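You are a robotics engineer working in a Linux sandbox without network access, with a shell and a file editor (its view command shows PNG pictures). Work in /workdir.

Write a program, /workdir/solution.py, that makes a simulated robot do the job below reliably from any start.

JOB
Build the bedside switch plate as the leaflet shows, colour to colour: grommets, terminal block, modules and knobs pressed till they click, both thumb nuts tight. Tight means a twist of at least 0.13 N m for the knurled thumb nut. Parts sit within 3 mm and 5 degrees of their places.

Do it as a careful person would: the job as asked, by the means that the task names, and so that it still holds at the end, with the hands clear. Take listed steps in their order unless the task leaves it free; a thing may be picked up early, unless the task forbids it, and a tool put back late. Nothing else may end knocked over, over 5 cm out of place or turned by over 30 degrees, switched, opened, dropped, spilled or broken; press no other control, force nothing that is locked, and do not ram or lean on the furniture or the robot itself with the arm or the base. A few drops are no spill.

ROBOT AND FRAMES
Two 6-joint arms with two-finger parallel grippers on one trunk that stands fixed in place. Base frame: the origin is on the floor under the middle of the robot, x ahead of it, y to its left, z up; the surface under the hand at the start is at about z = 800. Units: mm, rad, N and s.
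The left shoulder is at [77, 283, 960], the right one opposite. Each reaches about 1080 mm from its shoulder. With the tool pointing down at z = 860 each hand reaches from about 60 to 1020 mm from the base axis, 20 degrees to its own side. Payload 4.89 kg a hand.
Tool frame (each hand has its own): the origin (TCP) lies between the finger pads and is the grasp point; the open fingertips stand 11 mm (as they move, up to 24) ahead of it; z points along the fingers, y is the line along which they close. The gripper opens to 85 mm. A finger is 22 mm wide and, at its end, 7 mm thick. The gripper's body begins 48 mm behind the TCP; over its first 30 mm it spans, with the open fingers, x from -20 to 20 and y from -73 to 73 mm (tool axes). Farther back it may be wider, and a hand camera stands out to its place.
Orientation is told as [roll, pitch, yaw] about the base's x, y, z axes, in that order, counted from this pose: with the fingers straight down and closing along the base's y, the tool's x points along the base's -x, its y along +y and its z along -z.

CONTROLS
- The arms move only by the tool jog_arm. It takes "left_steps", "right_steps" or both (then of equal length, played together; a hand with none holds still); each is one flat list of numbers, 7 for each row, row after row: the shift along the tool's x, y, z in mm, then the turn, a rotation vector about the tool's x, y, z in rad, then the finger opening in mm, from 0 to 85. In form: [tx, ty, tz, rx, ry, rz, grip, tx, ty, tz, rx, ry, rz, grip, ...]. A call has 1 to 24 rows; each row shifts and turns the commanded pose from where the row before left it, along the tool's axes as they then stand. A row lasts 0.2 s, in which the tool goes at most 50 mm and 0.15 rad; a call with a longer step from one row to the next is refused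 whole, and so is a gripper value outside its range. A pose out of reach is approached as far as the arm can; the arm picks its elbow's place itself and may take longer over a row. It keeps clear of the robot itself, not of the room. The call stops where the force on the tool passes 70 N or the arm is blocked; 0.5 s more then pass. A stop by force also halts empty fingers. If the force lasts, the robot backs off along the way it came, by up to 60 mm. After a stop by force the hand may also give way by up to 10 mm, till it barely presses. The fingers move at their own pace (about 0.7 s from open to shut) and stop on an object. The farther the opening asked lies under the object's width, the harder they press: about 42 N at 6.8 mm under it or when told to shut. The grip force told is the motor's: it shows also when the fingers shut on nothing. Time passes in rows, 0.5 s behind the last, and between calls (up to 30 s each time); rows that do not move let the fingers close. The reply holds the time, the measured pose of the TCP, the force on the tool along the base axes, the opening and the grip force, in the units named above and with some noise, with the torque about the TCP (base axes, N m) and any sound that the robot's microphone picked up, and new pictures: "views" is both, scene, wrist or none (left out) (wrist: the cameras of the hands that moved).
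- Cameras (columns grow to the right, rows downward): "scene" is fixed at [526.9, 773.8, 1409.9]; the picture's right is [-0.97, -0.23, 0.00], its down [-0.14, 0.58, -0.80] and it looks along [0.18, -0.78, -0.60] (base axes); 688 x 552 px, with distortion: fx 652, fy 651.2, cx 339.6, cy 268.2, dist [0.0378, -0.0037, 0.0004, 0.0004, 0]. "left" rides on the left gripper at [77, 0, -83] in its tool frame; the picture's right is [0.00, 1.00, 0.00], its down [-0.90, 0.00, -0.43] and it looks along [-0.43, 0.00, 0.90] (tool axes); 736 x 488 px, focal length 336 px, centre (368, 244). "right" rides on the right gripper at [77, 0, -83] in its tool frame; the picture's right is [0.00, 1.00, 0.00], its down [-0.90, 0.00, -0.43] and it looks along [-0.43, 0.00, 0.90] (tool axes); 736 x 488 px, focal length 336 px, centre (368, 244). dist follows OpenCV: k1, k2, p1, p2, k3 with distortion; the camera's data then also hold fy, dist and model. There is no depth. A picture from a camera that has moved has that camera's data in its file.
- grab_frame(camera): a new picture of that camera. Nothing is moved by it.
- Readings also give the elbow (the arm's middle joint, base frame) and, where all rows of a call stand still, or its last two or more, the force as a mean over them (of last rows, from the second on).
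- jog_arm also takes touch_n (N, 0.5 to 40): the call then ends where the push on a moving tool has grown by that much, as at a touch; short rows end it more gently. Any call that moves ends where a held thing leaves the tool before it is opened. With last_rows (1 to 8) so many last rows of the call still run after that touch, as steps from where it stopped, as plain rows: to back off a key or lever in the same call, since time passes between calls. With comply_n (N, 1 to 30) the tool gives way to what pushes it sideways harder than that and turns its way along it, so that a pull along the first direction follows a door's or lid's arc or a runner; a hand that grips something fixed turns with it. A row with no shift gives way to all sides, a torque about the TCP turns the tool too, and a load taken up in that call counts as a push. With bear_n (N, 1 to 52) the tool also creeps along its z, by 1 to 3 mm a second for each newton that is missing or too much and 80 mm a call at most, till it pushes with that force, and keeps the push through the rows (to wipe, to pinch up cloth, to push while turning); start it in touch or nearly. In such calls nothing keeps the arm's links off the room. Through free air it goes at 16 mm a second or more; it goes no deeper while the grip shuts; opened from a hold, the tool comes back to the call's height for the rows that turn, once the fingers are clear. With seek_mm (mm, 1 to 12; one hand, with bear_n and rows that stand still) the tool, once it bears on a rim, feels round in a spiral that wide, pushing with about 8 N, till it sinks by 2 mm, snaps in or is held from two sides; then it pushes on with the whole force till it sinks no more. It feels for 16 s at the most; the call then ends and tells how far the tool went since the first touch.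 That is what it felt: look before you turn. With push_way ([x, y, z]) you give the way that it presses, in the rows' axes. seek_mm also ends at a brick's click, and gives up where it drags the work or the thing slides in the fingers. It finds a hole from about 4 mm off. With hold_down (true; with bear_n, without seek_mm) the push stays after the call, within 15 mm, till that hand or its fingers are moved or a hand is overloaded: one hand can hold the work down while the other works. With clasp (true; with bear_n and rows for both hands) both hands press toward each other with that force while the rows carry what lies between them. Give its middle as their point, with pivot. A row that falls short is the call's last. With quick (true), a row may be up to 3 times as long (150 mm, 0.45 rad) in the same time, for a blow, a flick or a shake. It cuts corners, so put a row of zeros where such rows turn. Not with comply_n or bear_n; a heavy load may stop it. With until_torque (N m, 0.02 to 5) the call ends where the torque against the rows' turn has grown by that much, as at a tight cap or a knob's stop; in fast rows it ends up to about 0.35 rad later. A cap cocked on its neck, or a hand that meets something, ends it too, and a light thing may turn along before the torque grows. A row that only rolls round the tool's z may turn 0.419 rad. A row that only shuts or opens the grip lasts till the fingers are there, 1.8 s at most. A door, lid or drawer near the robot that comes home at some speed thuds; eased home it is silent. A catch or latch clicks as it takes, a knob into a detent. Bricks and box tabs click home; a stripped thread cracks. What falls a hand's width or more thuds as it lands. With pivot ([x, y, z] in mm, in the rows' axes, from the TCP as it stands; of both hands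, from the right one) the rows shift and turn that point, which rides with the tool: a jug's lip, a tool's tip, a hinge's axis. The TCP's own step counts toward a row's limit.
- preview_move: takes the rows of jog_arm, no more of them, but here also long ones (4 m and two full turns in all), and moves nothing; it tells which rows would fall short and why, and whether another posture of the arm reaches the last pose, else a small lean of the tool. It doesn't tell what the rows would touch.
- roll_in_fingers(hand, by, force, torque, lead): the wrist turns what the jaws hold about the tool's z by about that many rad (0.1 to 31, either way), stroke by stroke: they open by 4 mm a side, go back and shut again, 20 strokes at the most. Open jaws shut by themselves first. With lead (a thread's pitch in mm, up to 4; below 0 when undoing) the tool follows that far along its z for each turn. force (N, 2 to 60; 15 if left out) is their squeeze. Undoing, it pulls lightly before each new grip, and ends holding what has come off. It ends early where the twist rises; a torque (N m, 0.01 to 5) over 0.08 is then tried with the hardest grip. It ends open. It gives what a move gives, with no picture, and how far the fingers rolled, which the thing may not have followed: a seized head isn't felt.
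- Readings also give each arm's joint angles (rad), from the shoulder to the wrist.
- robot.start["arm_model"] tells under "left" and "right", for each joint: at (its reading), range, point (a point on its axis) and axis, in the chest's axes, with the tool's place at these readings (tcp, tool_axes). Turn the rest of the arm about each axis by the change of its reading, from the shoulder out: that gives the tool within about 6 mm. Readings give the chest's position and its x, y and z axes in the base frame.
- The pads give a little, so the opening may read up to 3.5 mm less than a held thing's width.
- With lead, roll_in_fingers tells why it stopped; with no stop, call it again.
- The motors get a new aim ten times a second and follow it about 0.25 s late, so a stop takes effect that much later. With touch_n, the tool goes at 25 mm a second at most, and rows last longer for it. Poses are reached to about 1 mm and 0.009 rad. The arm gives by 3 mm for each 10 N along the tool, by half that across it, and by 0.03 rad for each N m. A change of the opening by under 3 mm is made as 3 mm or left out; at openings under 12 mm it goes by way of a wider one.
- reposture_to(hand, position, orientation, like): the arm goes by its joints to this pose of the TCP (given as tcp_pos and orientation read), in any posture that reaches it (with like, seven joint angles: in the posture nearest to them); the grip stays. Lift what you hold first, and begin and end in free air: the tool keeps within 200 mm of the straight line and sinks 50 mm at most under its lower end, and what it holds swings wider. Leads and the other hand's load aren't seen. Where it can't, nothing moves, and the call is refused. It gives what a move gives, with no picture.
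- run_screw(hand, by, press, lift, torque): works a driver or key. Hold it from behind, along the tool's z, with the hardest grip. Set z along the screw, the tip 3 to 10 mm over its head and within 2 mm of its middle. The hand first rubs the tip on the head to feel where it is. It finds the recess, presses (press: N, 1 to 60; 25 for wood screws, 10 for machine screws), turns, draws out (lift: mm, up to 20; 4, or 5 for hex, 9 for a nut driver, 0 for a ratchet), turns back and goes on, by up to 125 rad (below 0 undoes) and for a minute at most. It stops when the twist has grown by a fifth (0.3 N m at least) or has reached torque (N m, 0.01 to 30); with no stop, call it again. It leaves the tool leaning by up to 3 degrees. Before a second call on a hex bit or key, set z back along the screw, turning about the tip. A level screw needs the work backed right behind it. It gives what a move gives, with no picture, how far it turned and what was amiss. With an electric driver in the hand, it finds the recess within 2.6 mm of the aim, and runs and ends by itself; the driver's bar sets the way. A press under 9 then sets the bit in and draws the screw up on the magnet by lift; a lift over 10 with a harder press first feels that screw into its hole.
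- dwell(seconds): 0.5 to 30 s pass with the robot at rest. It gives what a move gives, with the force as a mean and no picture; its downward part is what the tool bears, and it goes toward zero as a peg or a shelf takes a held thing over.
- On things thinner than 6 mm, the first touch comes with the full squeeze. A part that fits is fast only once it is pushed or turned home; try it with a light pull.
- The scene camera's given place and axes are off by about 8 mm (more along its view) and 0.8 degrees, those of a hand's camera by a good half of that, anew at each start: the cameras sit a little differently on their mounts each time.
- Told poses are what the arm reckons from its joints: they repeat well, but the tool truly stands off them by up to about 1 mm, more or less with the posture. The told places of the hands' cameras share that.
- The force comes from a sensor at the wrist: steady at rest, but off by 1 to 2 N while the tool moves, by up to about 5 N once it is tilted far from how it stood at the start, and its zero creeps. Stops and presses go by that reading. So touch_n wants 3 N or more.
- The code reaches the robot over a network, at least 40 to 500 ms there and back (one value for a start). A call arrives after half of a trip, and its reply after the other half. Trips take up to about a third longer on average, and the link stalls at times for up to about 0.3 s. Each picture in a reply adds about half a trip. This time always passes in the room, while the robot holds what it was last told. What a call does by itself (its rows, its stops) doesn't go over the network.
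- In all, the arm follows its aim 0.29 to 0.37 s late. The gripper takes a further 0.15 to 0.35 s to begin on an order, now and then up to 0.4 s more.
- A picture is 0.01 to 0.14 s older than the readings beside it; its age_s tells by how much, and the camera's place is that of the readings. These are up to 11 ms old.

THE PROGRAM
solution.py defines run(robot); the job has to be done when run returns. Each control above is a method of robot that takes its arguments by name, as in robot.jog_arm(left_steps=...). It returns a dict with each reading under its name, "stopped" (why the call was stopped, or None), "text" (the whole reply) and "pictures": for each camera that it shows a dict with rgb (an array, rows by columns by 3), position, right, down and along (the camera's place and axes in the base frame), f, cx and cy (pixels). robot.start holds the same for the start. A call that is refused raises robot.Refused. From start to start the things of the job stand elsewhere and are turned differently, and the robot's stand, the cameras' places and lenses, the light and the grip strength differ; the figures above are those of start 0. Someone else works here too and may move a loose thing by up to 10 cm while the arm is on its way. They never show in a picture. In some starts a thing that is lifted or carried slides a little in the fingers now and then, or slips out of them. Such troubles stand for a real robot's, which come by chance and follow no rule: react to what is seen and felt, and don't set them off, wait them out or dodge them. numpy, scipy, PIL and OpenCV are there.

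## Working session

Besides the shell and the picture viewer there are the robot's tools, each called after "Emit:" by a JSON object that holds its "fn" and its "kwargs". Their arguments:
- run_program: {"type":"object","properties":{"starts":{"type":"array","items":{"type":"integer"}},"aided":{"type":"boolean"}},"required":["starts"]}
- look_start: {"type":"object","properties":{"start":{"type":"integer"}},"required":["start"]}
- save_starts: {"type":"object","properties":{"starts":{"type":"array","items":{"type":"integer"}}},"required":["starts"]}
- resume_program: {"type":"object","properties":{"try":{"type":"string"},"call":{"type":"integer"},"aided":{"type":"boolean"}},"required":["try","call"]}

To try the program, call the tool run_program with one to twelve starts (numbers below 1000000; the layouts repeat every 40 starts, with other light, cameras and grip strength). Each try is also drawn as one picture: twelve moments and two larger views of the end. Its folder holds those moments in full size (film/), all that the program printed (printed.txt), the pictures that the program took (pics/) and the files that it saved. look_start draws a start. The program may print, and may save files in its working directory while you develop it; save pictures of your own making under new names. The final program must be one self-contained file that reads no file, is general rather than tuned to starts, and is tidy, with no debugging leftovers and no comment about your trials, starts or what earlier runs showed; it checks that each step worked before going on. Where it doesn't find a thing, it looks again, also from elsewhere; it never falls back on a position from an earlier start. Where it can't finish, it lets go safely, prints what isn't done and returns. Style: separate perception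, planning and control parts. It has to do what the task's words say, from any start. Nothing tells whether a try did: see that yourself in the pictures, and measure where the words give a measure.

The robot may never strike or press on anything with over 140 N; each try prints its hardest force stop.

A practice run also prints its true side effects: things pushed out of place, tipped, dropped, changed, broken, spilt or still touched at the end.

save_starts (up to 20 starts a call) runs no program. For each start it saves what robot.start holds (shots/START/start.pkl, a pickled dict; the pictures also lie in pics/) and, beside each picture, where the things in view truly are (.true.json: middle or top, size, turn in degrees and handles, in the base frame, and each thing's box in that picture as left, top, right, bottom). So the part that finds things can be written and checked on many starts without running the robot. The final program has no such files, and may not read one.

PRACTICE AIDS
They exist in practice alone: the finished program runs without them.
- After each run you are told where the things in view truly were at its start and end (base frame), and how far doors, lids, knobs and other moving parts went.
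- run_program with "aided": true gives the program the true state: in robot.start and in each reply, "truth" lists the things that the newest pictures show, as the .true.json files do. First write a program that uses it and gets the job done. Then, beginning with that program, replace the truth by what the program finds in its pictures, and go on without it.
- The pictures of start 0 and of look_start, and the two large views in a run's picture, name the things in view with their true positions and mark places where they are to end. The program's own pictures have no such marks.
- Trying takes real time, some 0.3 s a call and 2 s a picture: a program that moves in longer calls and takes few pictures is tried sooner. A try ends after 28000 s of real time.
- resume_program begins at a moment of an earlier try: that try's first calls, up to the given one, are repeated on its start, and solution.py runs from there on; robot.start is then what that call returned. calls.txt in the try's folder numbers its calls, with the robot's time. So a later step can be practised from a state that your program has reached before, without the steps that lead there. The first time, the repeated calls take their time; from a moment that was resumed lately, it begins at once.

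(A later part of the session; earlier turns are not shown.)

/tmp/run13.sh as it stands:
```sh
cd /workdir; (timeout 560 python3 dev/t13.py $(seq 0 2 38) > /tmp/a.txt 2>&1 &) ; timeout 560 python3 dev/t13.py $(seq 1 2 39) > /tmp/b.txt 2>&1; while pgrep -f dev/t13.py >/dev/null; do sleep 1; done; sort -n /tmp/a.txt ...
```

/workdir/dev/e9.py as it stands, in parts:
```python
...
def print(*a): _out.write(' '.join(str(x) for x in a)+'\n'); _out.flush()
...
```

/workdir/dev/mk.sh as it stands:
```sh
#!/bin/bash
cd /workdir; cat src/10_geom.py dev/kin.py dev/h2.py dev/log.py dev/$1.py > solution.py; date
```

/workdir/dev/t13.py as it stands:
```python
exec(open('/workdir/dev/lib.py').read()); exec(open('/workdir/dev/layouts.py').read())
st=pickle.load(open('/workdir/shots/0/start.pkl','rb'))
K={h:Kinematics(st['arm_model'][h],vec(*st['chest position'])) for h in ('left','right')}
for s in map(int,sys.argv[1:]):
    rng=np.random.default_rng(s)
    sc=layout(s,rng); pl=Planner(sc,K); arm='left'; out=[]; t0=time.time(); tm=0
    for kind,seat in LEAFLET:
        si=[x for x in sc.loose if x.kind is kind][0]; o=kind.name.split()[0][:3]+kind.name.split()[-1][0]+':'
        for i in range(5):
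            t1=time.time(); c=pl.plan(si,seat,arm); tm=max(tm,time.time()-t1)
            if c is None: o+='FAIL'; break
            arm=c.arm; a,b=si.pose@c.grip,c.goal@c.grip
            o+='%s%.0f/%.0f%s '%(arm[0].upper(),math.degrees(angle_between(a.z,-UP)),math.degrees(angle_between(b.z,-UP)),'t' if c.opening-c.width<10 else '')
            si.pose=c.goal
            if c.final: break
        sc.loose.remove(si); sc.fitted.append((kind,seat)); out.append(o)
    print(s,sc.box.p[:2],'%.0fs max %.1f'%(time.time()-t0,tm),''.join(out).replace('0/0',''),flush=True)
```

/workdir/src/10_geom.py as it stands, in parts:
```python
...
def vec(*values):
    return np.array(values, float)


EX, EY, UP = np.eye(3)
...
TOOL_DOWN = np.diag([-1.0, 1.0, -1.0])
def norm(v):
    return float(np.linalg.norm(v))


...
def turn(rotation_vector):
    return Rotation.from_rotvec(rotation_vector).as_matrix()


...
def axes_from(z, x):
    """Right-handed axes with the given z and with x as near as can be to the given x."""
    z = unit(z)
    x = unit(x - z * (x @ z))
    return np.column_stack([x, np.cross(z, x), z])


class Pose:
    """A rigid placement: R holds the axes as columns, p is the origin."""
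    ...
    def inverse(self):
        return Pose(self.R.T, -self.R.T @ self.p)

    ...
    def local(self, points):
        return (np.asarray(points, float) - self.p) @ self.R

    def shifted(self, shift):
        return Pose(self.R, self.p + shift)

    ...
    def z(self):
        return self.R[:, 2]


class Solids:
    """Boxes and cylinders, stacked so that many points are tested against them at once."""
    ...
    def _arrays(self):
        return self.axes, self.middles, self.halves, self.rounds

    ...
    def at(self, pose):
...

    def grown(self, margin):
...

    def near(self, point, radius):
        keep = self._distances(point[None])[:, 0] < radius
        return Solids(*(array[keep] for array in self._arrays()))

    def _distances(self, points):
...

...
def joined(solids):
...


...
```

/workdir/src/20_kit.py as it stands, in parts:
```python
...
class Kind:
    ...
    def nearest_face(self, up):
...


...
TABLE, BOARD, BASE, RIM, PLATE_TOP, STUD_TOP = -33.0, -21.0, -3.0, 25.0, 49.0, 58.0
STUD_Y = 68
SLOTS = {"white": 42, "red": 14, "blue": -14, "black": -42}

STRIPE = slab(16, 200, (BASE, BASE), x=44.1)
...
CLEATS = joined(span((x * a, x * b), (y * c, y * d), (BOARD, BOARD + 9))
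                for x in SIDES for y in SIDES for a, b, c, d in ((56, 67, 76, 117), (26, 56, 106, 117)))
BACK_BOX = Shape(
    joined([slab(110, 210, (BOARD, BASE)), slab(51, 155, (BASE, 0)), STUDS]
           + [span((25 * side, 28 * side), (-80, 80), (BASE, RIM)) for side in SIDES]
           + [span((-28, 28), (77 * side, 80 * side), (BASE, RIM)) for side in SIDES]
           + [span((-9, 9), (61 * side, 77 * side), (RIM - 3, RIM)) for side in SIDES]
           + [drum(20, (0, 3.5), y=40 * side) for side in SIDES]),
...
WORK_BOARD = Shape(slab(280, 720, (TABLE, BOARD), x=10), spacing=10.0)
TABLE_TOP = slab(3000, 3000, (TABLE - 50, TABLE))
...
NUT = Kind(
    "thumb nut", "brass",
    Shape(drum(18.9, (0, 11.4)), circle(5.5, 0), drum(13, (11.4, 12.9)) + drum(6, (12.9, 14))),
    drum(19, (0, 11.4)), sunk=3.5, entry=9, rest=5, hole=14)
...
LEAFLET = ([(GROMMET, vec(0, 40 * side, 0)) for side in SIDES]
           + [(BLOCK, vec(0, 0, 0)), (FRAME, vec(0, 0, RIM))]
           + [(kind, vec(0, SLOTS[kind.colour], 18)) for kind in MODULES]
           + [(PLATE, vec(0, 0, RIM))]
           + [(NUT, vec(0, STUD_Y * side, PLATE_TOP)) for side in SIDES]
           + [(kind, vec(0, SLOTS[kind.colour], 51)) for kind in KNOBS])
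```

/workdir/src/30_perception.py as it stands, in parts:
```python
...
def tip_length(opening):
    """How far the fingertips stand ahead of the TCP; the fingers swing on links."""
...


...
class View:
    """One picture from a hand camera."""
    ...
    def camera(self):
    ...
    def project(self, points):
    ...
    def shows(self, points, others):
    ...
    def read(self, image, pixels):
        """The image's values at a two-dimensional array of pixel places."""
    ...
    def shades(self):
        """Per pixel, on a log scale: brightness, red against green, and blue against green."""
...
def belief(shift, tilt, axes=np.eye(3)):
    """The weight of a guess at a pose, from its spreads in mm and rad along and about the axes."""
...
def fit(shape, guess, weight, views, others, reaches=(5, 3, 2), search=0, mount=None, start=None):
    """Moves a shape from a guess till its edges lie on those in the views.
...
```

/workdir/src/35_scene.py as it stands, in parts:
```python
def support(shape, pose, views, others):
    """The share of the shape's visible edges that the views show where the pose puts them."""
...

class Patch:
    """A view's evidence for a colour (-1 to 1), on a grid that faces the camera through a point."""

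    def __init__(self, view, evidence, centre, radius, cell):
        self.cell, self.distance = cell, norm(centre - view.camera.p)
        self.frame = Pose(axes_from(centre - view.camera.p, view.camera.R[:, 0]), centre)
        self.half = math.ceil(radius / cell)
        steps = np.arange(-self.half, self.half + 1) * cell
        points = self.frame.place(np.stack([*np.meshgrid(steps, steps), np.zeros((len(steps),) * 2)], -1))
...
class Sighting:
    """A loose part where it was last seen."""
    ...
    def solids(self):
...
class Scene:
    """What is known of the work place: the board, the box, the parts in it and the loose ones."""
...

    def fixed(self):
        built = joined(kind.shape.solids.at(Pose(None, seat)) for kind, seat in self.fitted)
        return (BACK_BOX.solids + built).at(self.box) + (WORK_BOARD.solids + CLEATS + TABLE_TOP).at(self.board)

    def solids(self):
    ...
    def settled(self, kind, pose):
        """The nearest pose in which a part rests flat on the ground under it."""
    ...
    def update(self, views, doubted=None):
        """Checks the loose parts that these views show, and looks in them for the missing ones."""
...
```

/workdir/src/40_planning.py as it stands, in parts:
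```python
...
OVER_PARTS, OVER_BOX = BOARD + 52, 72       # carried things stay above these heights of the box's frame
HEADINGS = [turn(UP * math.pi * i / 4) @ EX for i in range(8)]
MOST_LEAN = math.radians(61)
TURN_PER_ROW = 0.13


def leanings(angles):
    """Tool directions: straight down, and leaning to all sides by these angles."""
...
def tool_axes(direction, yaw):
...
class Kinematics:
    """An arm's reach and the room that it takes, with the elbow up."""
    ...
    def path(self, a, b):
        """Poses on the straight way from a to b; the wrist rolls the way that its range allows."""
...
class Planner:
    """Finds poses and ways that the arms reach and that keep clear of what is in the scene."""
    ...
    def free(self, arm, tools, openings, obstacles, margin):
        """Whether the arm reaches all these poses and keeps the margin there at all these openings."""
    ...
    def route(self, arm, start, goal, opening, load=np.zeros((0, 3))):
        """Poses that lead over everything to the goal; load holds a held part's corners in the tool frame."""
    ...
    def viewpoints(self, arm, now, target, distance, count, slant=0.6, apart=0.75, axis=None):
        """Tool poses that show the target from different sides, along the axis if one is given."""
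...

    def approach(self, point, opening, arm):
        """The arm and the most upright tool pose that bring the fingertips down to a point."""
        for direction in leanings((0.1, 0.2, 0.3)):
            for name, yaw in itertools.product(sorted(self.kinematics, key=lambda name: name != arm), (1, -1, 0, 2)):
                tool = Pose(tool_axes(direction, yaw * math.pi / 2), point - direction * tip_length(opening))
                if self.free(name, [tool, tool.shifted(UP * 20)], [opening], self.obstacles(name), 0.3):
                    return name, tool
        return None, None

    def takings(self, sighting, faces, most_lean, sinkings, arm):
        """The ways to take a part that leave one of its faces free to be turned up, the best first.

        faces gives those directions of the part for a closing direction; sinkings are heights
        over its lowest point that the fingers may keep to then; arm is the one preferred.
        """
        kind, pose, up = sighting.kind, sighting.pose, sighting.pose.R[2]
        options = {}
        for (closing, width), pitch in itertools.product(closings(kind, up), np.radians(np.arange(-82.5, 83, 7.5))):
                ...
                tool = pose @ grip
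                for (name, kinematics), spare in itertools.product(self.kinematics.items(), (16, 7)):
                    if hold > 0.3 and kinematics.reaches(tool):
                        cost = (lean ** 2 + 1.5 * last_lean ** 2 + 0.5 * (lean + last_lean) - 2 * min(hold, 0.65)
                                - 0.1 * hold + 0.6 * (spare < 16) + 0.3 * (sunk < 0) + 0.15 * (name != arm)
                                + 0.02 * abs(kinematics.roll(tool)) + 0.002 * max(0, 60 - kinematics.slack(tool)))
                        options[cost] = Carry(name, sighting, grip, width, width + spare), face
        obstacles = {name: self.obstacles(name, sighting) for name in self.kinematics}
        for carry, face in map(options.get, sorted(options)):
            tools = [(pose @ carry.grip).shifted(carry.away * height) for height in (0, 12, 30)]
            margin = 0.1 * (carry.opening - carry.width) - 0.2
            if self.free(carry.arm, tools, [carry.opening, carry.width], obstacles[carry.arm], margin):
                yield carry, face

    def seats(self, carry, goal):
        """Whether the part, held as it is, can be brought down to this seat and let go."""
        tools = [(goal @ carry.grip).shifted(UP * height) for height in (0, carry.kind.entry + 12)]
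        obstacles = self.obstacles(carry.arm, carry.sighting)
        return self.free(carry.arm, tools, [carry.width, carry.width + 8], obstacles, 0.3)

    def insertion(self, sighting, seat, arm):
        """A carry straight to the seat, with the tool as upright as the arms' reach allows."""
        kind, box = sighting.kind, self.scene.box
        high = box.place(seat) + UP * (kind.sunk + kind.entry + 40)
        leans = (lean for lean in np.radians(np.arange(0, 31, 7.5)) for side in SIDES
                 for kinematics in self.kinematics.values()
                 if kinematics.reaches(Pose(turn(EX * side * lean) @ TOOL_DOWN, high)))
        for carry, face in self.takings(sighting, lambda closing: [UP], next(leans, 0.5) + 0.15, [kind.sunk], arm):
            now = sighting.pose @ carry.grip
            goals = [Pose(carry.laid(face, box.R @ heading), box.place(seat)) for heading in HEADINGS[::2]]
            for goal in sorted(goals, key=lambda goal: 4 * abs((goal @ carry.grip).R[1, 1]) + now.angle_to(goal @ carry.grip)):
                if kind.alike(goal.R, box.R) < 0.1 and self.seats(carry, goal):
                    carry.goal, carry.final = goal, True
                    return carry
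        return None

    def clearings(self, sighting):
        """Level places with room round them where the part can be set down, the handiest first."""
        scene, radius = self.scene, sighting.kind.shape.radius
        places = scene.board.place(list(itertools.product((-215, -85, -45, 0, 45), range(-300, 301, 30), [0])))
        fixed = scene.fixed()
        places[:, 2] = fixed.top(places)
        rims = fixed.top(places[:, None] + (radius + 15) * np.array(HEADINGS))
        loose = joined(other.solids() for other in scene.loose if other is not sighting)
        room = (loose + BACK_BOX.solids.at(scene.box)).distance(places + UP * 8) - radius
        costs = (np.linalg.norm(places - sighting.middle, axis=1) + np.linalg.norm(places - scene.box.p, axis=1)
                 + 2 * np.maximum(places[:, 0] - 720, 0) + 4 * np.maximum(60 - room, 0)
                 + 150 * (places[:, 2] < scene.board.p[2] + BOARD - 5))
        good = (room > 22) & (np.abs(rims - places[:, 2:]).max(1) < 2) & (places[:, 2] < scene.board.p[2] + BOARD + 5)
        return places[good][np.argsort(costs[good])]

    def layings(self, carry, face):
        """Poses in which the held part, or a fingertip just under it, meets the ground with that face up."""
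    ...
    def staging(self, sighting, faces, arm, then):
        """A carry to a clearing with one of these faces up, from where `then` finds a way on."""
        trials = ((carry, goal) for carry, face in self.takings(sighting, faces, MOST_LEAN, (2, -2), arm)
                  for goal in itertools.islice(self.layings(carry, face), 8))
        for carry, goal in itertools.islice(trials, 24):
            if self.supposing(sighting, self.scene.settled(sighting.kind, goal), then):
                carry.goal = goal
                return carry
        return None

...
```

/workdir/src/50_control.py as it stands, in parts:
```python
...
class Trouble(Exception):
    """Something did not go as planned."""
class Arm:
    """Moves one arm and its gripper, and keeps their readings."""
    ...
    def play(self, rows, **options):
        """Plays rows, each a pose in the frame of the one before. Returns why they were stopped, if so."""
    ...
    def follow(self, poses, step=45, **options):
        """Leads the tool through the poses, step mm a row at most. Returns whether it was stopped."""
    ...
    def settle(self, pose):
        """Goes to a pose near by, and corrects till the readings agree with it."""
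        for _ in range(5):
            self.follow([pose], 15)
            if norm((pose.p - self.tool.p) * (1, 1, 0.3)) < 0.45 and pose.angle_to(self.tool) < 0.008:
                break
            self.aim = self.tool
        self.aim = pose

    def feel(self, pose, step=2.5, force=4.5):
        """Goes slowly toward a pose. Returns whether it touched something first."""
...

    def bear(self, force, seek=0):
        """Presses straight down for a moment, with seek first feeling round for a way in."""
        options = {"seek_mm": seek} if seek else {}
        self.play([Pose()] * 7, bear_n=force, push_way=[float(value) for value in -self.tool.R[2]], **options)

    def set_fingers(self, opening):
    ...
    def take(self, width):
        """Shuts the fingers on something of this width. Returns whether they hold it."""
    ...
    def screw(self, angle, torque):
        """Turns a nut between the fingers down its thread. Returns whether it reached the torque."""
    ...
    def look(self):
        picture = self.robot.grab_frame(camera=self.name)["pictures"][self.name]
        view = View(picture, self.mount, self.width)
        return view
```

```bash
cd /workdir; python3 - <<'E'
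p='src/10_geom.py'; s=open(p).read()
s=s.replace('''    def near(self, point, radius):
        keep = self._distances(point[None])[:, 0] < radius
        return Solids(*(array[keep] for array in self._arrays()))
''','''    def _chosen(self, keep):
        return Solids(*(array[keep] for array in self._arrays()))

    def near(self, point, radius):
        return self._chosen(self._distances(point[None])[:, 0] < radius)

    def over(self, height):
        """Those that reach higher than this."""
        return self._chosen(self.middles[:, 2] + (np.abs(self.axes[:, 2]) * self.halves).sum(1) > height)
''')
open(p,'w').write(s)

p='src/20_kit.py'; s=open(p).read()
s=s.replace("STUD_Y = 68\n","STUD_Y = 68\nBOX_HEIGHT = 800 - TABLE\n")
open(p,'w').write(s)

p='src/35_scene.py'; s=open(p).read()
s=s.replace('''class Patch:''','''def spot_box(view):
    """The back box's rough pose from its blue stripe, and how well its edges bear that out."""
    _, red, blue = cv2.split(view.shades())
    grid = np.stack(np.meshgrid(np.arange(400, 1150, 2.0), np.arange(-450, 450, 2.0), [BOX_HEIGHT + BASE]), -1)[:, :, 0]
    blueness = view.read(np.clip(blue - red, -0.2, 0.6), view.project(grid))
    stripes = cv2.blur(blueness, (6, 96)) - cv2.blur(blueness, (22, 124))
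    peaks = stripes == ndimage.maximum_filter(stripes, 31)
    found = []
    for place in grid[peaks][np.argsort(-stripes[peaks])[:3]]:
        guess = Pose(None, place - STRIPE.middles[0])
        pose = fit(BACK_BOX, guess, belief((15, 15, 8), (0.02, 0.02, 0.04)), [view], Solids(), (4, 3, 2), search=25)
        ray = pose.p - view.camera.p
        level = pose.p + ray * (BOX_HEIGHT - pose.p[2]) / ray[2]
        found.append((support(BACK_BOX, pose, [view], Solids()), Pose(axes_from(UP, pose.R[:, 0]), level)))
    return max(found, key=lambda pair: pair[0])


def calibrate(mount, views, guess):
    """Solves for a camera's mount and colour cast and the box's pose. Returns the last and its support."""
    found = []
    for depth in (-9, 0, 9):
        pose, mount.error = guess, Pose(None, UP * depth)
        for search in (40, 8):
            pose = fit(BACK_BOX, guess, belief((12, 12, 1), (0.003, 0.003, 0.03)), views, Solids(), (4, 4, 3, 2),
                       search, mount, pose)
        found.append((support(BACK_BOX, pose, views, Solids()), pose, mount.error))
    share, pose, mount.error = max(found, key=lambda trial: trial[0])
    grey = pose.place(list(itertools.product(range(-115, 135, 8), range(-345, 345, 8), [BOARD])))
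    mount.cast = np.zeros(2)
    mount.cast = np.median(np.vstack([
        view.read(view.shades(), view.project(grey[view.shows(grey, BACK_BOX.solids.grown(12).at(pose))])[None])[0]
        for view in views]), 0)[1:]
    return share, pose


def track(shape, expected, tight, loose, views, others):
    """A shape's pose and support: as expected within the tight belief, unless it clearly lies elsewhere."""
    kept = fit(shape, expected, tight, views, others, (3, 2, 2))
    moved = fit(shape, expected, loose, views, others, (7, 5, 3, 2), search=16)
    kept_share, moved_share = (support(shape, pose, views, others) for pose in (kept, moved))
    return (moved, moved_share) if moved_share > kept_share + 0.08 else (kept, kept_share)


class Patch:''')
s=s.replace('''    def fixed(self):
        built = joined(kind.shape.solids.at(Pose(None, seat)) for kind, seat in self.fitted)
        return (BACK_BOX.solids + built).at(self.box) + (WORK_BOARD.solids + CLEATS + TABLE_TOP).at(self.board)
''','''    def built(self):
        return joined(kind.shape.solids.at(self.box @ Pose(None, seat)) for kind, seat in self.fitted)

    def fixed(self):
        return BACK_BOX.solids.at(self.box) + self.built() + (WORK_BOARD.solids + CLEATS + TABLE_TOP).at(self.board)

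    def box_in(self, views, hiding):
        """The box's pose as these views show it; it has a little play on the board."""
        weight = belief((0.7, 0.7, 0.2), (0.001, 0.001, 0.004))
        return fit(BACK_BOX, self.box, weight, views, self.built() + hiding, (4, 3, 2))

    def nearest(self, kind, place):
        found = [sighting for sighting in self.loose if sighting.kind is kind]
        return min(found, key=lambda sighting: norm(sighting.middle - place), default=None)
''')
open(p,'w').write(s)

p='src/40_planning.py'; s=open(p).read()
s=s.replace("TURN_PER_ROW = 0.13\n","")
a=s.index("    def approach(self"); b=s.index("    def takings(")
s=s[:a]+'''    def approach(self, point, opening, arm, without=None):
        """The arm and the most upright tool pose that bring the fingertips down to a point."""
        obstacles = {name: self.obstacles(name, without) for name in self.kinematics}
        for direction in leanings((0.07, 0.14, 0.25, 0.4, 0.55)):
            for name, yaw in itertools.product(sorted(obstacles, key=lambda name: name != arm), (1, -1, 0, 2)):
                tool = Pose(tool_axes(direction, yaw * math.pi / 2), point - direction * tip_length(opening))
                if self.free(name, [tool, tool.shifted(UP * 15)], [opening], obstacles[name], 0.3):
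                    return name, tool
        return None, None

    def slide(self, sighting, arm):
        """For a part that cannot be taken: an arm, a tool pose on its top, and a shift that frees it."""
        outline, middle = sighting.pose.place(sighting.kind.shape.points), sighting.middle
        name, tool = self.approach(vec(*middle[:2], outline[:, 2].max() + 3), 0, arm, sighting)
        if not name:
            return None
        obstacles, ground = self.obstacles(name, sighting), self.scene.fixed()
        beside = obstacles.over(outline[:, 2].min() + 3).near(middle, 200)
        least = min(beside.distance(outline).min(), 3) - 1
        shifts = []
        for heading in (turn(UP * math.pi * i / 8) @ EX for i in range(16)):
            for shift in np.outer(np.arange(10, 90, 10), heading):
                room = beside.distance(outline + shift).min()
                drop = np.ptp(ground.top(middle + vec(0 * shift, shift, shift + 12 * heading)))
                if room < least or drop > 2 or not self.free(name, [tool.shifted(shift)], [0], obstacles, 0.3):
                    break
                upright = Pose(TOOL_DOWN, middle + shift + UP * 50)
                slack = max(kinematics.slack(upright) for kinematics in self.kinematics.values())
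                shifts.append((min(room, 30) + 2 * min(slack, 20) - 0.05 * norm(shift), shift))
        return (name, tool, max(shifts, key=lambda pair: pair[0])[1]) if shifts else None

'''+s[b:]
s=s.replace('''        for carry, face in map(options.get, sorted(options)):
            tools = [(pose @ carry.grip).shifted(carry.away * height) for height in (0, 12, 30)]
            margin = 0.1 * (carry.opening - carry.width) - 0.2
            if self.free(carry.arm, tools, [carry.opening, carry.width], obstacles[carry.arm], margin):
                yield carry, face
''','''        given = set()
        for carry, face in map(options.get, sorted(options)):
            way = (carry.arm, *face, *carry.grip.R.flat)
            tools = [(pose @ carry.grip).shifted(carry.away * height) for height in (0, 12, HOVER)]
            margin = 0.1 * (carry.opening - carry.width) - 0.2
            if way not in given and self.free(carry.arm, tools, [carry.opening, carry.width], obstacles[carry.arm], margin):
                given.add(way)
                yield carry, face
''')
s=s.replace("HEADINGS = [","HOVER = 36                                  # the hand's last look at a part is from this far over its grip\nHEADINGS = [",1)
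s=s.replace('''    def seats(self, carry, goal):
        """Whether the part, held as it is, can be brought down to this seat and let go."""
        tools = [(goal @ carry.grip).shifted(UP * height) for height in (0, carry.kind.entry + 12)]
        obstacles = self.obstacles(carry.arm, carry.sighting)
        return self.free(carry.arm, tools, [carry.width, carry.width + 8], obstacles, 0.3)
''','''    def seats(self, carry, goal, margin):
        """Whether the part, held as it is, can be brought down to this seat and let go."""
        top = self.scene.box.p[2] + OVER_BOX - goal.p[2]
        tools = [(goal @ carry.grip).shifted(UP * height) for height in (0, top / 2, top)]
        obstacles = self.obstacles(carry.arm, carry.sighting)
        return self.free(carry.arm, tools, [carry.width, carry.width + 8], obstacles, margin)
''')
s=s.replace("self.seats(carry, goal):","self.seats(carry, goal, 0.3):")
s=s.replace("high = box.place(seat) + UP * (kind.sunk + kind.entry + 40)","high = box.place(seat * (1, 1, 0)) + UP * (OVER_BOX + kind.sunk + 28)")
s=s.replace("for carry, face in self.takings(sighting, lambda closing: [UP], next(leans, 0.5) + 0.15, [kind.sunk], arm):",
"takings = self.takings(sighting, lambda closing: [UP], next(leans, 0.5) + 0.15, [kind.sunk], arm)\n        for carry, face in itertools.islice(takings, 40):")
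s=s.replace('''        trials = ((carry, goal) for carry, face in self.takings(sighting, faces, MOST_LEAN, (2, -2), arm)
                  for goal in itertools.islice(self.layings(carry, face), 8))
        for carry, goal in itertools.islice(trials, 24):''','''        takings = itertools.islice(self.takings(sighting, faces, MOST_LEAN, (2, -2), arm), 10)
        trials = ((carry, goal) for carry, face in takings for goal in itertools.islice(self.layings(carry, face), 8))
        for carry, goal in itertools.islice(trials, 16):''')
s=s.replace("+ 2 * np.maximum(places[:, 0] - 720, 0)","+ 3 * np.maximum(places[:, 0] - 720, 0)")
open(p,'w').write(s)

p='src/50_control.py'; s=open(p).read()
s=s.replace('''        view = View(picture, self.mount, self.width)
        return view
''','''        return View(picture, self.mount, self.width)
''')
s=s.replace('''    def bear(self, force, seek=0):
        """Presses straight down for a moment, with seek first feeling round for a way in."""
        options = {"seek_mm": seek} if seek else {}
        self.play([Pose()] * 7, bear_n=force, push_way=[float(value) for value in -self.tool.R[2]], **options)
''','''    def bear(self, force, shift=np.zeros(3), **options):
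        """Presses straight down for a moment, or all through a level shift."""
        count = max(7, math.ceil(norm(shift) / 5))
        self.play([Pose(None, shift @ self.tool.R / count)] * count,
                  bear_n=force, push_way=[float(value) for value in -self.tool.R[2]], **options)
''')
open(p,'w').write(s)

p='dev/t13.py'; s=open(p).read()
s=s.replace("            if c is None: o+='FAIL'; break\n","""            if c is None:
                sl=pl.slide(si,arm)
                if sl is None: o+='FAIL'; break
                o+='S%s(%.0f,%.0f) '%(sl[0][0],*sl[2][:2]); si.pose=si.pose.shifted(sl[2]*.8); continue
""").replace("range(5)","range(7)")
open(p,'w').write(s)
E
cat > src/60_job.py <<'E'


# ======================================================================================
# The job
# ======================================================================================

PRESS, HARD_PRESS = 32, 45      # N, to make a part click
NUT_TORQUE = 0.2                # N m
ATTEMPTS = 16                   # carries and other tries for one part


class Job:
    def __init__(self, robot):
        chest = vec(*robot.start["chest position"])
        self.kinematics = {name: Kinematics(robot.start["arm_model"][name], chest) for name in ("left", "right")}
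        self.arms = {name: Arm(robot, name) for name in self.kinematics}
        self.arm = self.arms["left"]
        self.refusal = robot.Refused
        self.scene = self.planner = self.carry = self.clue = None

    # ---- Moving and looking

    def travel(self, goal):
        """Takes the hand, and more gently what it holds, over everything to a pose."""
        arm = self.arm
        load = self.carry.grip.local(self.carry.kind.corners) if arm.held_width else np.zeros((0, 3))
        if self.planner:
            arm.follow(self.planner.route(arm.name, arm.aim, goal, arm.opening, load), 25 if arm.held_width else 45)
        else:
            raised = Pose(arm.aim.R, (*arm.aim.p[:2], goal.p[2]))
            arm.follow(self.kinematics[arm.name].path(raised, goal))
        if norm(arm.tool.p - goal.p) > 8:
            raise Trouble("the hand fell short of its goal")

    def park(self):
        self.travel(self.kinematics[self.arm.name].park)

    def use(self, name):
        """Makes this arm the working one; the other waits in its park."""
        if name != self.arm.name:
            self.park()
            self.arm = self.arms[name]
        if self.arm.box:
            self.scene.box = self.arm.box

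    def arm_for(self, place):
        """The working arm, unless the place is well on the other's side."""
        side = self.kinematics[self.arm.name].side
        return self.arm.name if place[1] * side > -40 else next(name for name in self.arms if name != self.arm.name)

    def look_at(self, target, distance, count, **manner):
        views = []
        for tool in self.planner.viewpoints(self.arm.name, self.arm.tool, target, distance, count, **manner):
            self.arm.opening = 85
            self.travel(tool)
            views.append(self.arm.look())
        return views

    # ---- Getting to know the work place

    def find_box(self):
        found = []
        for name, y in (("left", 190), ("right", -190), ("left", 330), ("right", -330)):
            self.use(name)
            for x in (640, 800):
                self.travel(Pose(tool_axes(-UP, -np.sign(y) * math.pi / 2), (x, y, 1130)))
                found.append(spot_box(self.arm.look()))
            share, box = max(found, key=lambda pair: pair[0])
            if share > 0.4:
                return box
        raise Trouble("the back box was not found")

    def calibrate_camera(self):
        views = []
        for distance in (215, 250):
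            views += self.look_at(self.scene.box.place(UP * 30), distance, 5, slant=0.75, apart=1.4)
            share, box = calibrate(self.arm.mount, views, self.scene.box)
            if share > 0.45:
                self.scene.box = self.scene.board = self.arm.box = box
                return
        raise Trouble("the back box was not made out from close by")

    def sweep(self, name, rows):
        """Pictures from above of one arm's half of the table, at these distances from the box."""
        self.use(name)
        side, views = self.kinematics[name].side, []
        columns = np.linspace(self.scene.box.p[1] + 50 * side, self.scene.box.p[1] + 340 * side - 30, 3)
        for y, order in zip(columns, (1, -1, 1)):
            for x in rows[::order]:
                target = vec(self.scene.box.p[0] + x, y, self.scene.box.p[2] + BOARD + 55)
                views += self.look_at(target, 240, 1, slant=0.25)
        return views

    def prepare(self):
        for self.arm in (self.arms["right"], self.arms["left"]):
            self.park()
        self.scene = Scene(self.find_box())
        self.planner = Planner(self.scene, self.kinematics)
        views = []
        for name in self.arms:
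            self.use(name)
            self.calibrate_camera()
            views += self.sweep(name, (-90, 60))
        self.scene.board = fit(WORK_BOARD, self.scene.box, belief((2, 2, 0.2), (0.001, 0.001, 0.005)), views, self.scene.solids())
        self.scene.update(views)

    # ---- Finding parts

    def searches(self):
        """Ever wider looks round for what is missing, the first where it was last known to be."""
        if self.clue is not None:
            self.use(self.arm_for(self.clue))
            target = vec(*self.clue[:2], self.scene.fixed().top(self.clue[None])[0] + 30)
            for distance in (210, 300):
                yield self.look_at(target, distance, 3, slant=0.5, apart=0.9)
        for rows in ((-70, 80), (-290, -170)):
            for name in sorted(self.arms, key=lambda name: name != self.arm.name):
                yield self.sweep(name, rows)

    def inspect(self, sighting):
        """Looks at a part from close by. Returns what it then proves to be, or None if it is gone."""
        kind = sighting.kind
        for _ in range(3):
            self.clue = place = sighting.middle
            views = self.look_at(place + UP * 15, 220 if kind.long else 165, 2)
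            self.scene.update(views, doubted=sighting)
            sighting = self.scene.nearest(kind, place)
            if sighting and kind.hole and norm(sighting.middle - place) < 25 and abs(sighting.pose.z[2]) < 0.9:
                views += self.look_at(place + UP * 10, 165, 1, slant=0.95, axis=sighting.pose.z)
                self.scene.update(views, doubted=sighting)
                sighting = self.scene.nearest(kind, place)
            if not sighting or norm(sighting.middle - place) > 140:
                return None
            if norm(sighting.middle - place) < 25:
                return sighting
        return None

    def locate(self, kind, seat):
        """Finds a part of this kind and looks at it closely."""
        searches = self.searches()
        for _ in range(12):
            sighting = self.scene.nearest(kind, self.scene.box.place(seat) if self.clue is None else self.clue)
            if sighting:
                carry = self.planner.plan(sighting, seat, self.arm.name)
                self.use(carry.arm if carry else self.arm_for(sighting.middle))
                sighting = self.inspect(sighting)
                if sighting:
                    return sighting
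            else:
                views = next(searches, None)
                if views is None:
                    break
                self.scene.update(views)
        raise Trouble(f"the {kind.name} was not found")

    # ---- Handling parts

    def pick_up(self, carry):
        self.use(carry.arm)
        arm, sighting, shape = self.arm, carry.sighting, carry.kind.shape
        arm.opening = carry.opening
        self.travel((sighting.pose @ carry.grip).shifted(carry.away * HOVER))
        pose, share = track(shape, sighting.pose, belief((0.7, 0.7, 0.15), (0.002, 0.002, 0.02)),
                            belief((8, 8, 0.3), (0.004, 0.004, 0.2)), [arm.look()], self.scene.fixed())
        if share < 0.17 or norm(pose.place(shape.middle) - sighting.middle) > 4:
            raise Trouble("the part is no longer where it was")
        sighting.pose = pose
        tool = pose @ carry.grip
        if arm.feel(tool.shifted(carry.away * 1.5), 5, 6):
            raise Trouble("a finger came down on something")
        arm.settle(tool)
        if not arm.take(carry.width):
            arm.set_fingers(carry.opening)
            raise Trouble("the fingers missed the part")
        grip = pose.inverse() @ arm.tool
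        across = carry.grip.R[:, 1]
        carry.grip = Pose(carry.grip.R, grip.p + across * (across @ (carry.grip.p - grip.p)))
        self.carry = carry
        self.scene.loose.remove(sighting)
        if arm.feel(tool.shifted(carry.away * 12), 4, 12):
            self.let_go(carry.opening)
            raise Trouble("the part is stuck")

    def let_go(self, opening):
        """Opens the fingers and lifts them clear."""
        arm = self.arm
        arm.set_fingers(opening)
        tip = arm.tool.place(UP * tip_length(opening))
        over_box = BACK_BOX.solids.at(self.scene.box).grown(20).top(tip[None])[0] > 0
        rise = max(25, self.scene.box.p[2] + (OVER_BOX if over_box else OVER_PARTS) - tip[2])
        arm.follow([arm.aim.shifted(UP * rise)], 20)

    def put_down(self, carry):
        arm, tool = self.arm, carry.goal @ carry.grip
        self.travel(tool.shifted(UP * 45))
        if arm.feel(tool.shifted(UP * 9), 5):
            raise Trouble("the clearing is taken")
        arm.feel(tool.shifted(-UP * 8), 2, 4)
        pose = self.scene.settled(carry.kind, arm.tool @ carry.grip.inverse())
        self.let_go(carry.width + 16)
        self.scene.loose.append(Sighting(carry.kind, pose, 1, 1, 1))
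        self.clue = pose.p

    def set_aside(self):
        """Puts the held part down in a clearing, on whichever face is the easiest."""
        arm, carry = self.arm, self.carry
        carry.sighting = Sighting(carry.kind, arm.tool @ carry.grip.inverse())
        faces = (carry.kind.nearest_face(up) for up in (carry.sighting.pose.R[2], -carry.grip.z))
        goals = (goal for face in faces for goal in itertools.islice(self.planner.layings(carry, face), 0, None, 9))
        for carry.goal in itertools.islice(goals, 3):
            try:
                return self.put_down(carry)
            except Trouble:
                if not arm.held_width:
                    raise
        arm.feel(arm.tool.shifted(-UP * 200), 4)
        return self.let_go(carry.width + 8)

    def slide(self, sighting):
        """Draws a part that the fingers cannot take to a handier place, with a fingertip on its top."""
        plan = self.planner.slide(sighting, self.arm.name)
        if not plan:
            raise Trouble(f"the {sighting.kind.name} is out of reach")
        name, tool, shift = plan
        self.use(name)
        self.arm.opening = 0
        self.travel(tool.shifted(UP * 15))
        if self.arm.feel(tool.shifted(-UP * 9)):
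            self.arm.bear(6)
            self.arm.bear(6, shift)
            sighting.pose = sighting.pose.shifted(0.8 * shift)
        self.let_go(0)

    # ---- Fitting parts

    def line_up(self, carry, place, height):
        """Sees how the held part lies to the box, and brings it over its place. Returns that place."""
        arm, shape = self.arm, carry.kind.shape
        view = arm.look()
        axes = view.tool.R
        part, _ = track(shape, view.tool @ carry.grip.inverse(), belief((0.5, 0.2, 0.3), (0.003, 0.01, 0.003), axes),
                        belief((3, 0.3, 3), (0.005, 0.2, 0.005), axes), [view], self.scene.fixed())
        carry.grip = part.inverse() @ view.tool
        goal = self.scene.box_in([view], shape.solids.at(part).grown(1)) @ place
        if not self.planner.seats(carry, goal, -3):
            raise Trouble("the part has shifted too far in the fingers")
        arm.settle(goal.shifted(UP * height) @ carry.grip)
        return goal

    def press_in(self, carry, goal):
        """Lowers the held part into its place. Returns whether it went in."""
        arm, kind = self.arm, carry.kind
        clicks = arm.clicks

        def entered():
            return (arm.tool @ carry.grip.inverse()).p[2] - goal.p[2] < kind.rest + 2.3

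        def done():
            return arm.clicks > clicks if kind.clicks else entered()

        force = PRESS if kind.clicks else 8
        arm.feel(goal.shifted(-UP * 4) @ carry.grip)
        if entered():
            arm.bear(force)
        if not done():
            arm.bear(force, seek_mm=4)
        if not done() and entered():
            arm.bear(HARD_PRESS)
        return done()

    def insert(self, carry):
        """Brings the held part to its place and lets go. Returns whether it clicked there."""
        arm, kind = self.arm, carry.kind
        place, goal = self.scene.box.inverse() @ carry.goal, carry.goal
        high, low = OVER_BOX - place.p[2], kind.entry + 5
        self.travel(goal.shifted(UP * high) @ carry.grip)
        goal = self.line_up(carry, place, high)
        for _ in range(3):
            before = arm.clicks
            if arm.feel(goal.shifted(UP * low) @ carry.grip, 5, 12 if _ else 6) and _:
                break
            goal = self.line_up(carry, place, low)
            if self.press_in(carry, goal):
                break
        else:
            if (arm.tool @ carry.grip.inverse()).p[2] - goal.p[2] > kind.rest + 3:
                arm.feel(goal.shifted(UP * high) @ carry.grip, 5, 12)
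                raise Trouble("the part did not go in")
        self.let_go(carry.width + 8)
        return kind.clicks and arm.clicks > before

    def see_seated(self, kind, seat):
        """The pose in the box's frame of a part that is in or just over its place, or None."""
        shape, scene = kind.shape, self.scene
        top = scene.box.place(seat + UP * (shape.high[2] + kind.rest + 3))
        self.use(self.arm_for(top))
        views = self.look_at(top, 200 if kind.long else 160, 2)
        box = scene.box_in(views, shape.solids.at(scene.box @ Pose(None, seat)).grown(2))
        found = []
        for height in np.arange(0, kind.entry + 1, 3):
            pose = fit(shape, box @ Pose(None, seat + UP * height), belief((1, 1, 2), (0.03, 0.03, 0.02)), views, scene.fixed())
            found.append((support(shape, pose, views, scene.fixed()), pose))
        share, pose = max(found, key=lambda pair: pair[0])
        pose = box.inverse() @ pose
        return pose if share > 0.25 and norm((pose.p - seat)[:2]) < 2.8 and pose.z[2] > 0.97 else None

    def press_from_above(self, kind, pose):
        """Presses on a part with the shut fingertips. Returns whether it clicked."""
        name, tool = self.planner.approach(self.scene.box.place(pose.place(UP * kind.shape.high[2])), 0, self.arm.name)
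        if not name:
            return False
        self.use(name)
        arm = self.arm
        arm.opening, clicks = 0, arm.clicks
        self.travel(tool.shifted(UP * 15))
        if arm.feel(tool.shifted(-UP * (kind.entry + 4))):
            arm.bear(HARD_PRESS if kind.clicks else 10)
        self.let_go(0)
        return arm.clicks > clicks

    def tighten(self, seat, height):
        """Runs down a nut that sits so high over its seat. Returns whether it became tight."""
        name, tool = self.planner.approach(self.scene.box.place(seat + UP * NUT.sunk), 29, self.arm.name)
        if not name:
            raise Trouble("the nut is out of reach")
        if name != self.arm.name:
            self.use(name)
            name, tool = self.planner.approach(self.scene.box.place(seat + UP * NUT.sunk), 29, name)
        arm = self.arm
        arm.opening = 30
        self.travel(tool.shifted(UP * 15))
        if arm.feel(tool.shifted(UP * max(height, 0))):
            raise Trouble("a finger came down on the nut")
        tight = False
        for _ in range(4):
            arm.settle(Pose(tool.R, (*tool.p[:2], max(arm.tool.p[2], tool.p[2]))))
            tight = arm.screw(31, NUT_TORQUE)
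            if tight:
                break
            arm.follow(self.kinematics[name].path(arm.tool, Pose(tool.R, arm.tool.p)))
        self.let_go(30)
        return tight

    def secure(self, kind, seat):
        """Checks a part that was let go over its place, and makes it fast. Returns whether it is."""
        fast = not kind.clicks and kind is not NUT
        for _ in range(3):
            pose = self.see_seated(kind, seat)
            if pose is None:
                return False
            height = pose.p[2] - seat[2]
            if fast and height < 2 and pose.z[2] > 0.997:
                return True
            if kind is NUT:
                fast = self.tighten(seat, height)
            elif self.press_from_above(kind, pose):
                return True
            else:
                fast = True
        self.scene.loose.append(Sighting(kind, self.scene.box @ pose, 1, 1, 1))
        return False

    def recover(self):
        """After a trouble: gets the hand empty and clear, and notes where to look."""
        arm = self.arm
        self.clue = self.clue if self.carry is None else arm.tool.place(UP * 20)
        try:
            if arm.held_width:
                self.set_aside()
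            else:
                self.let_go(min(arm.opening, 85))
        except (Trouble, self.refusal):
            self.clue = arm.tool.place(UP * 20)

    def fit_part(self, kind, seat):
        """One step of the leaflet. Returns whether it is done."""
        self.clue, over_place = None, False
        for _ in range(ATTEMPTS):
            self.carry = None
            try:
                if over_place and self.secure(kind, seat):
                    return True
                over_place = False
                sighting = self.locate(kind, seat)
                carry = self.planner.plan(sighting, seat, self.arm.name)
                if not carry:
                    self.slide(sighting)
                    continue
                self.pick_up(carry)
                if not carry.final:
                    self.put_down(carry)
                elif self.insert(carry):
                    return True
                else:
                    self.clue, over_place = self.scene.box.place(seat), True
            except (Trouble, self.refusal):
                if self.carry and not self.arm.held_width:
                    over_place = norm((self.arm.tool.p - self.scene.box.place(seat))[:2]) < 30
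                self.recover()
        return False

    def run(self):
        try:
            self.prepare()
            for kind, seat in LEAFLET:
                if not self.fit_part(kind, seat):
                    break
                self.scene.fitted.append((kind, seat))
            self.park()
        except (Trouble, self.refusal) as trouble:
            print("Stopped:", trouble)
        left = [kind.name for kind, _ in LEAFLET[len(self.scene.fitted) if self.scene else 0:]]
        print("Not done: " + ", ".join(left) if left else "The switch plate is built.")


def run(robot):
    Job(robot).run()
E
bash /tmp/run13.sh | cut -c1-230
```

```text
0 [750.  90.] 6s max 1.2 rocs:R30/60 R redd:L L53/38 L blud:L53/38 L chac:L L38/53 L facf:L thun:L L30/60 L thun:L redk:L bluk:R 
1 [850.  40.] 9s max 3.0 grog:L8/8 rocs:R53/38 L8/8 redd:L8/8 L30/60 L blud:R30/60 R8/8 chac:R38/53 R8/8 facf:L thun:L L53/38 L thun:R redk:R R30/60 L bluk:R8/8 
2 [700.  40.] 3s max 0.8 rocs:L53/38 R redd:R R30/60 R blud:R53/38 R chac:R45/45 R facf:L thun:R thun:R redk:R bluk:R 
3 [750. -10.] 3s max 1.1 grog:L8/8 rocs:R45/45 R redd:L L30/60 L blud:R53/38 R chac:R53/38 R facf:L thun:R thun:R redk:R bluk:R 
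4 [850. -60.] 155s max 21.0 grog:R grog:R terb:L45/45 L45/45 R8/8 grif:Sr(-0,-60) Sr(-7,-7) Sr(-4,9) Sr(-0,-10) Sr(0,10) Sr(-0,-10) Sr(0,10) rocs:R53/38 R redd:R30/60 R blud:R53/38 R chac:R8/8 R53/38 R facf:L L L L L L L thun:R8/8
5 [750. -10.] 4s max 1.3 rocs:R53/38 R redd:R45/45 R blud:R R45/45 R chac:R R45/45 R facf:L thun:R thun:R redk:R bluk:R 
6 [800.  90.] 9s max 1.8 rocs:Sr(-74,31) R8/8 R53/38 L redd:L8/8 L53/38 L blud:R R38/53 R8/8 chac:R8/8 R53/38 R facf:L thun:R L thun:R redk:R8/8 bluk:R60/30 R60/30 R 
7 [800. -10.] 3s max 0.4 rocs:R R45/45 R redd:R53/38 L blud:R R53/38 R chac:R53/38 R facf:L thun:R thun:R redk:R bluk:R 
8 [700.  40.] 7s max 1.3 rocs:L53/38 R redd:R R38/53 R blud:Rt R45/45 R chac:R8/8 L53/38 L facf:L thun:L thun:L53/38 R60/30 R redk:R bluk:R 
9 [850. 140.] 7s max 0.7 rocs:R15/15 L30/60 L redd:Sl(-50,0) L45/45t L blud:R30/60 L chac:Sl(-49,49) L30/60t L facf:L thun:L thun:L53/38 L45/45 L redk:L8/8 bluk:L 
10 [800. 140.] 5s max 0.8 rocs:R8/8 R38/53 L redd:L53/38 L blud:R L45/45 L chac:L45/45t L facf:L thun:L thun:L redk:L8/8 bluk:L 
11 [750. -10.] 4s max 1.0 rocs:R R38/53 R redd:R53/38 R blud:R45/45 R chac:R L53/38 L facf:L thun:L thun:R redk:R bluk:R 
12 [800.  90.] 4s max 1.2 rocs:R45/45 L8/8 redd:L8/8 L53/38 L blud:L53/38 R8/8 chac:L30/60 L facf:L thun:L thun:L redk:L bluk:L 
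13 [850.  40.] 21s max 12.7 grog:L8/8 rocs:R R53/38 L8/8 redd:R15/15 R45/45 L8/8 blud:R8/8 R53/38 R8/8 chac:L23/23 L53/38 L8/8 facf:L thun:L thun:R redk:R45/45 R60/30 L bluk:R8/8 
14 [800.  40.] 6s max 0.8 rocs:R R45/45 L redd:R30/60t R blud:R R30/60 R chac:L30/60 L facf:L thun:L thun:L53/38 R30/60 R redk:R bluk:R60/30 R60/30 R 
16 [700. -10.] 5s max 1.4 rocs:L53/38 L redd:R R45/45 R blud:R chac:R8/8t R53/38 R facf:L thun:R thun:R redk:R bluk:R R53/38 R 
18 [850. -10.] 40s max 24.8 grog:R terb:L8/8 grif:L8/8 rocs:L53/38 L redd:R23/23 R53/38 R8/8 blud:R R45/45 R chac:R R53/38 R facf:L8/8 thun:R R60/30 R30/60 L thun:R redk:R8/8 bluk:R 
20 [800.  40.] 3s max 0.9 rocs:R53/38 L redd:L8/8 L45/45 L blud:R38/53 R chac:R45/45 R facf:L thun:R8/8 thun:R redk:R bluk:R 
22 [850.  40.] 44s max 30.1 grog:L8/8 rocs:R30/60 L redd:R R45/45 L blud:R8/8 R30/60 L chac:L23/23 L45/45 L8/8 facf:L thun:L thun:R redk:R53/38 R45/45 L bluk:L60/30 R38/53 R8/8 
24 [750.  90.] 8s max 2.4 rocs:Sr(-40,0) R L53/38 L redd:L L53/38 L blud:R R45/45t R chac:R45/45 R facf:L thun:R8/8 thun:R redk:R bluk:R45/45t R 
26 [800. 140.] 4s max 0.7 rocs:R L45/45 L redd:L53/38 L blud:L53/38 L chac:L L53/38 L facf:L thun:L thun:L redk:L bluk:L 
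28 [700.  40.] 4s max 1.5 terb:L8/8 rocs:R R53/38 R redd:L53/38 L blud:R R53/38 R chac:R53/38 R facf:L thun:R thun:R redk:R bluk:R 
30 [750.  90.] 9s max 3.6 rocs:L8/8 L45/45 L redd:Lt L30/60 L blud:R53/38 R chac:R R53/38 R facf:L thun:R8/8 thun:R redk:R bluk:R 
32 [800.  90.] 4s max 0.6 rocs:R R53/38 L redd:R45/45 L blud:R30/30t R53/38 L chac:L53/38 L facf:L thun:L thun:L redk:L bluk:R 
34 [800. -10.] 4s max 1.5 rocs:R38/53 R redd:L30/60 L blud:R38/53 R chac:R R53/38 R facf:L thun:L thun:L redk:L bluk:R 
36 [600. 140.] 11s max 4.5 rocs:L L45/45 L redd:L L53/38 L blud:L53/38 L chac:L L30/60 L facf:L thun:L60/30t L45/45 L thun:L redk:L bluk:L 
38 [850.  40.] 24s max 13.4 grog:L8/8 rocs:R30/60 L redd:R L blud:R53/38t L chac:R30/30 R53/38 L8/8 facf:L thun:R L thun:R redk:R53/38 R60/30 L bluk:R8/8 
```

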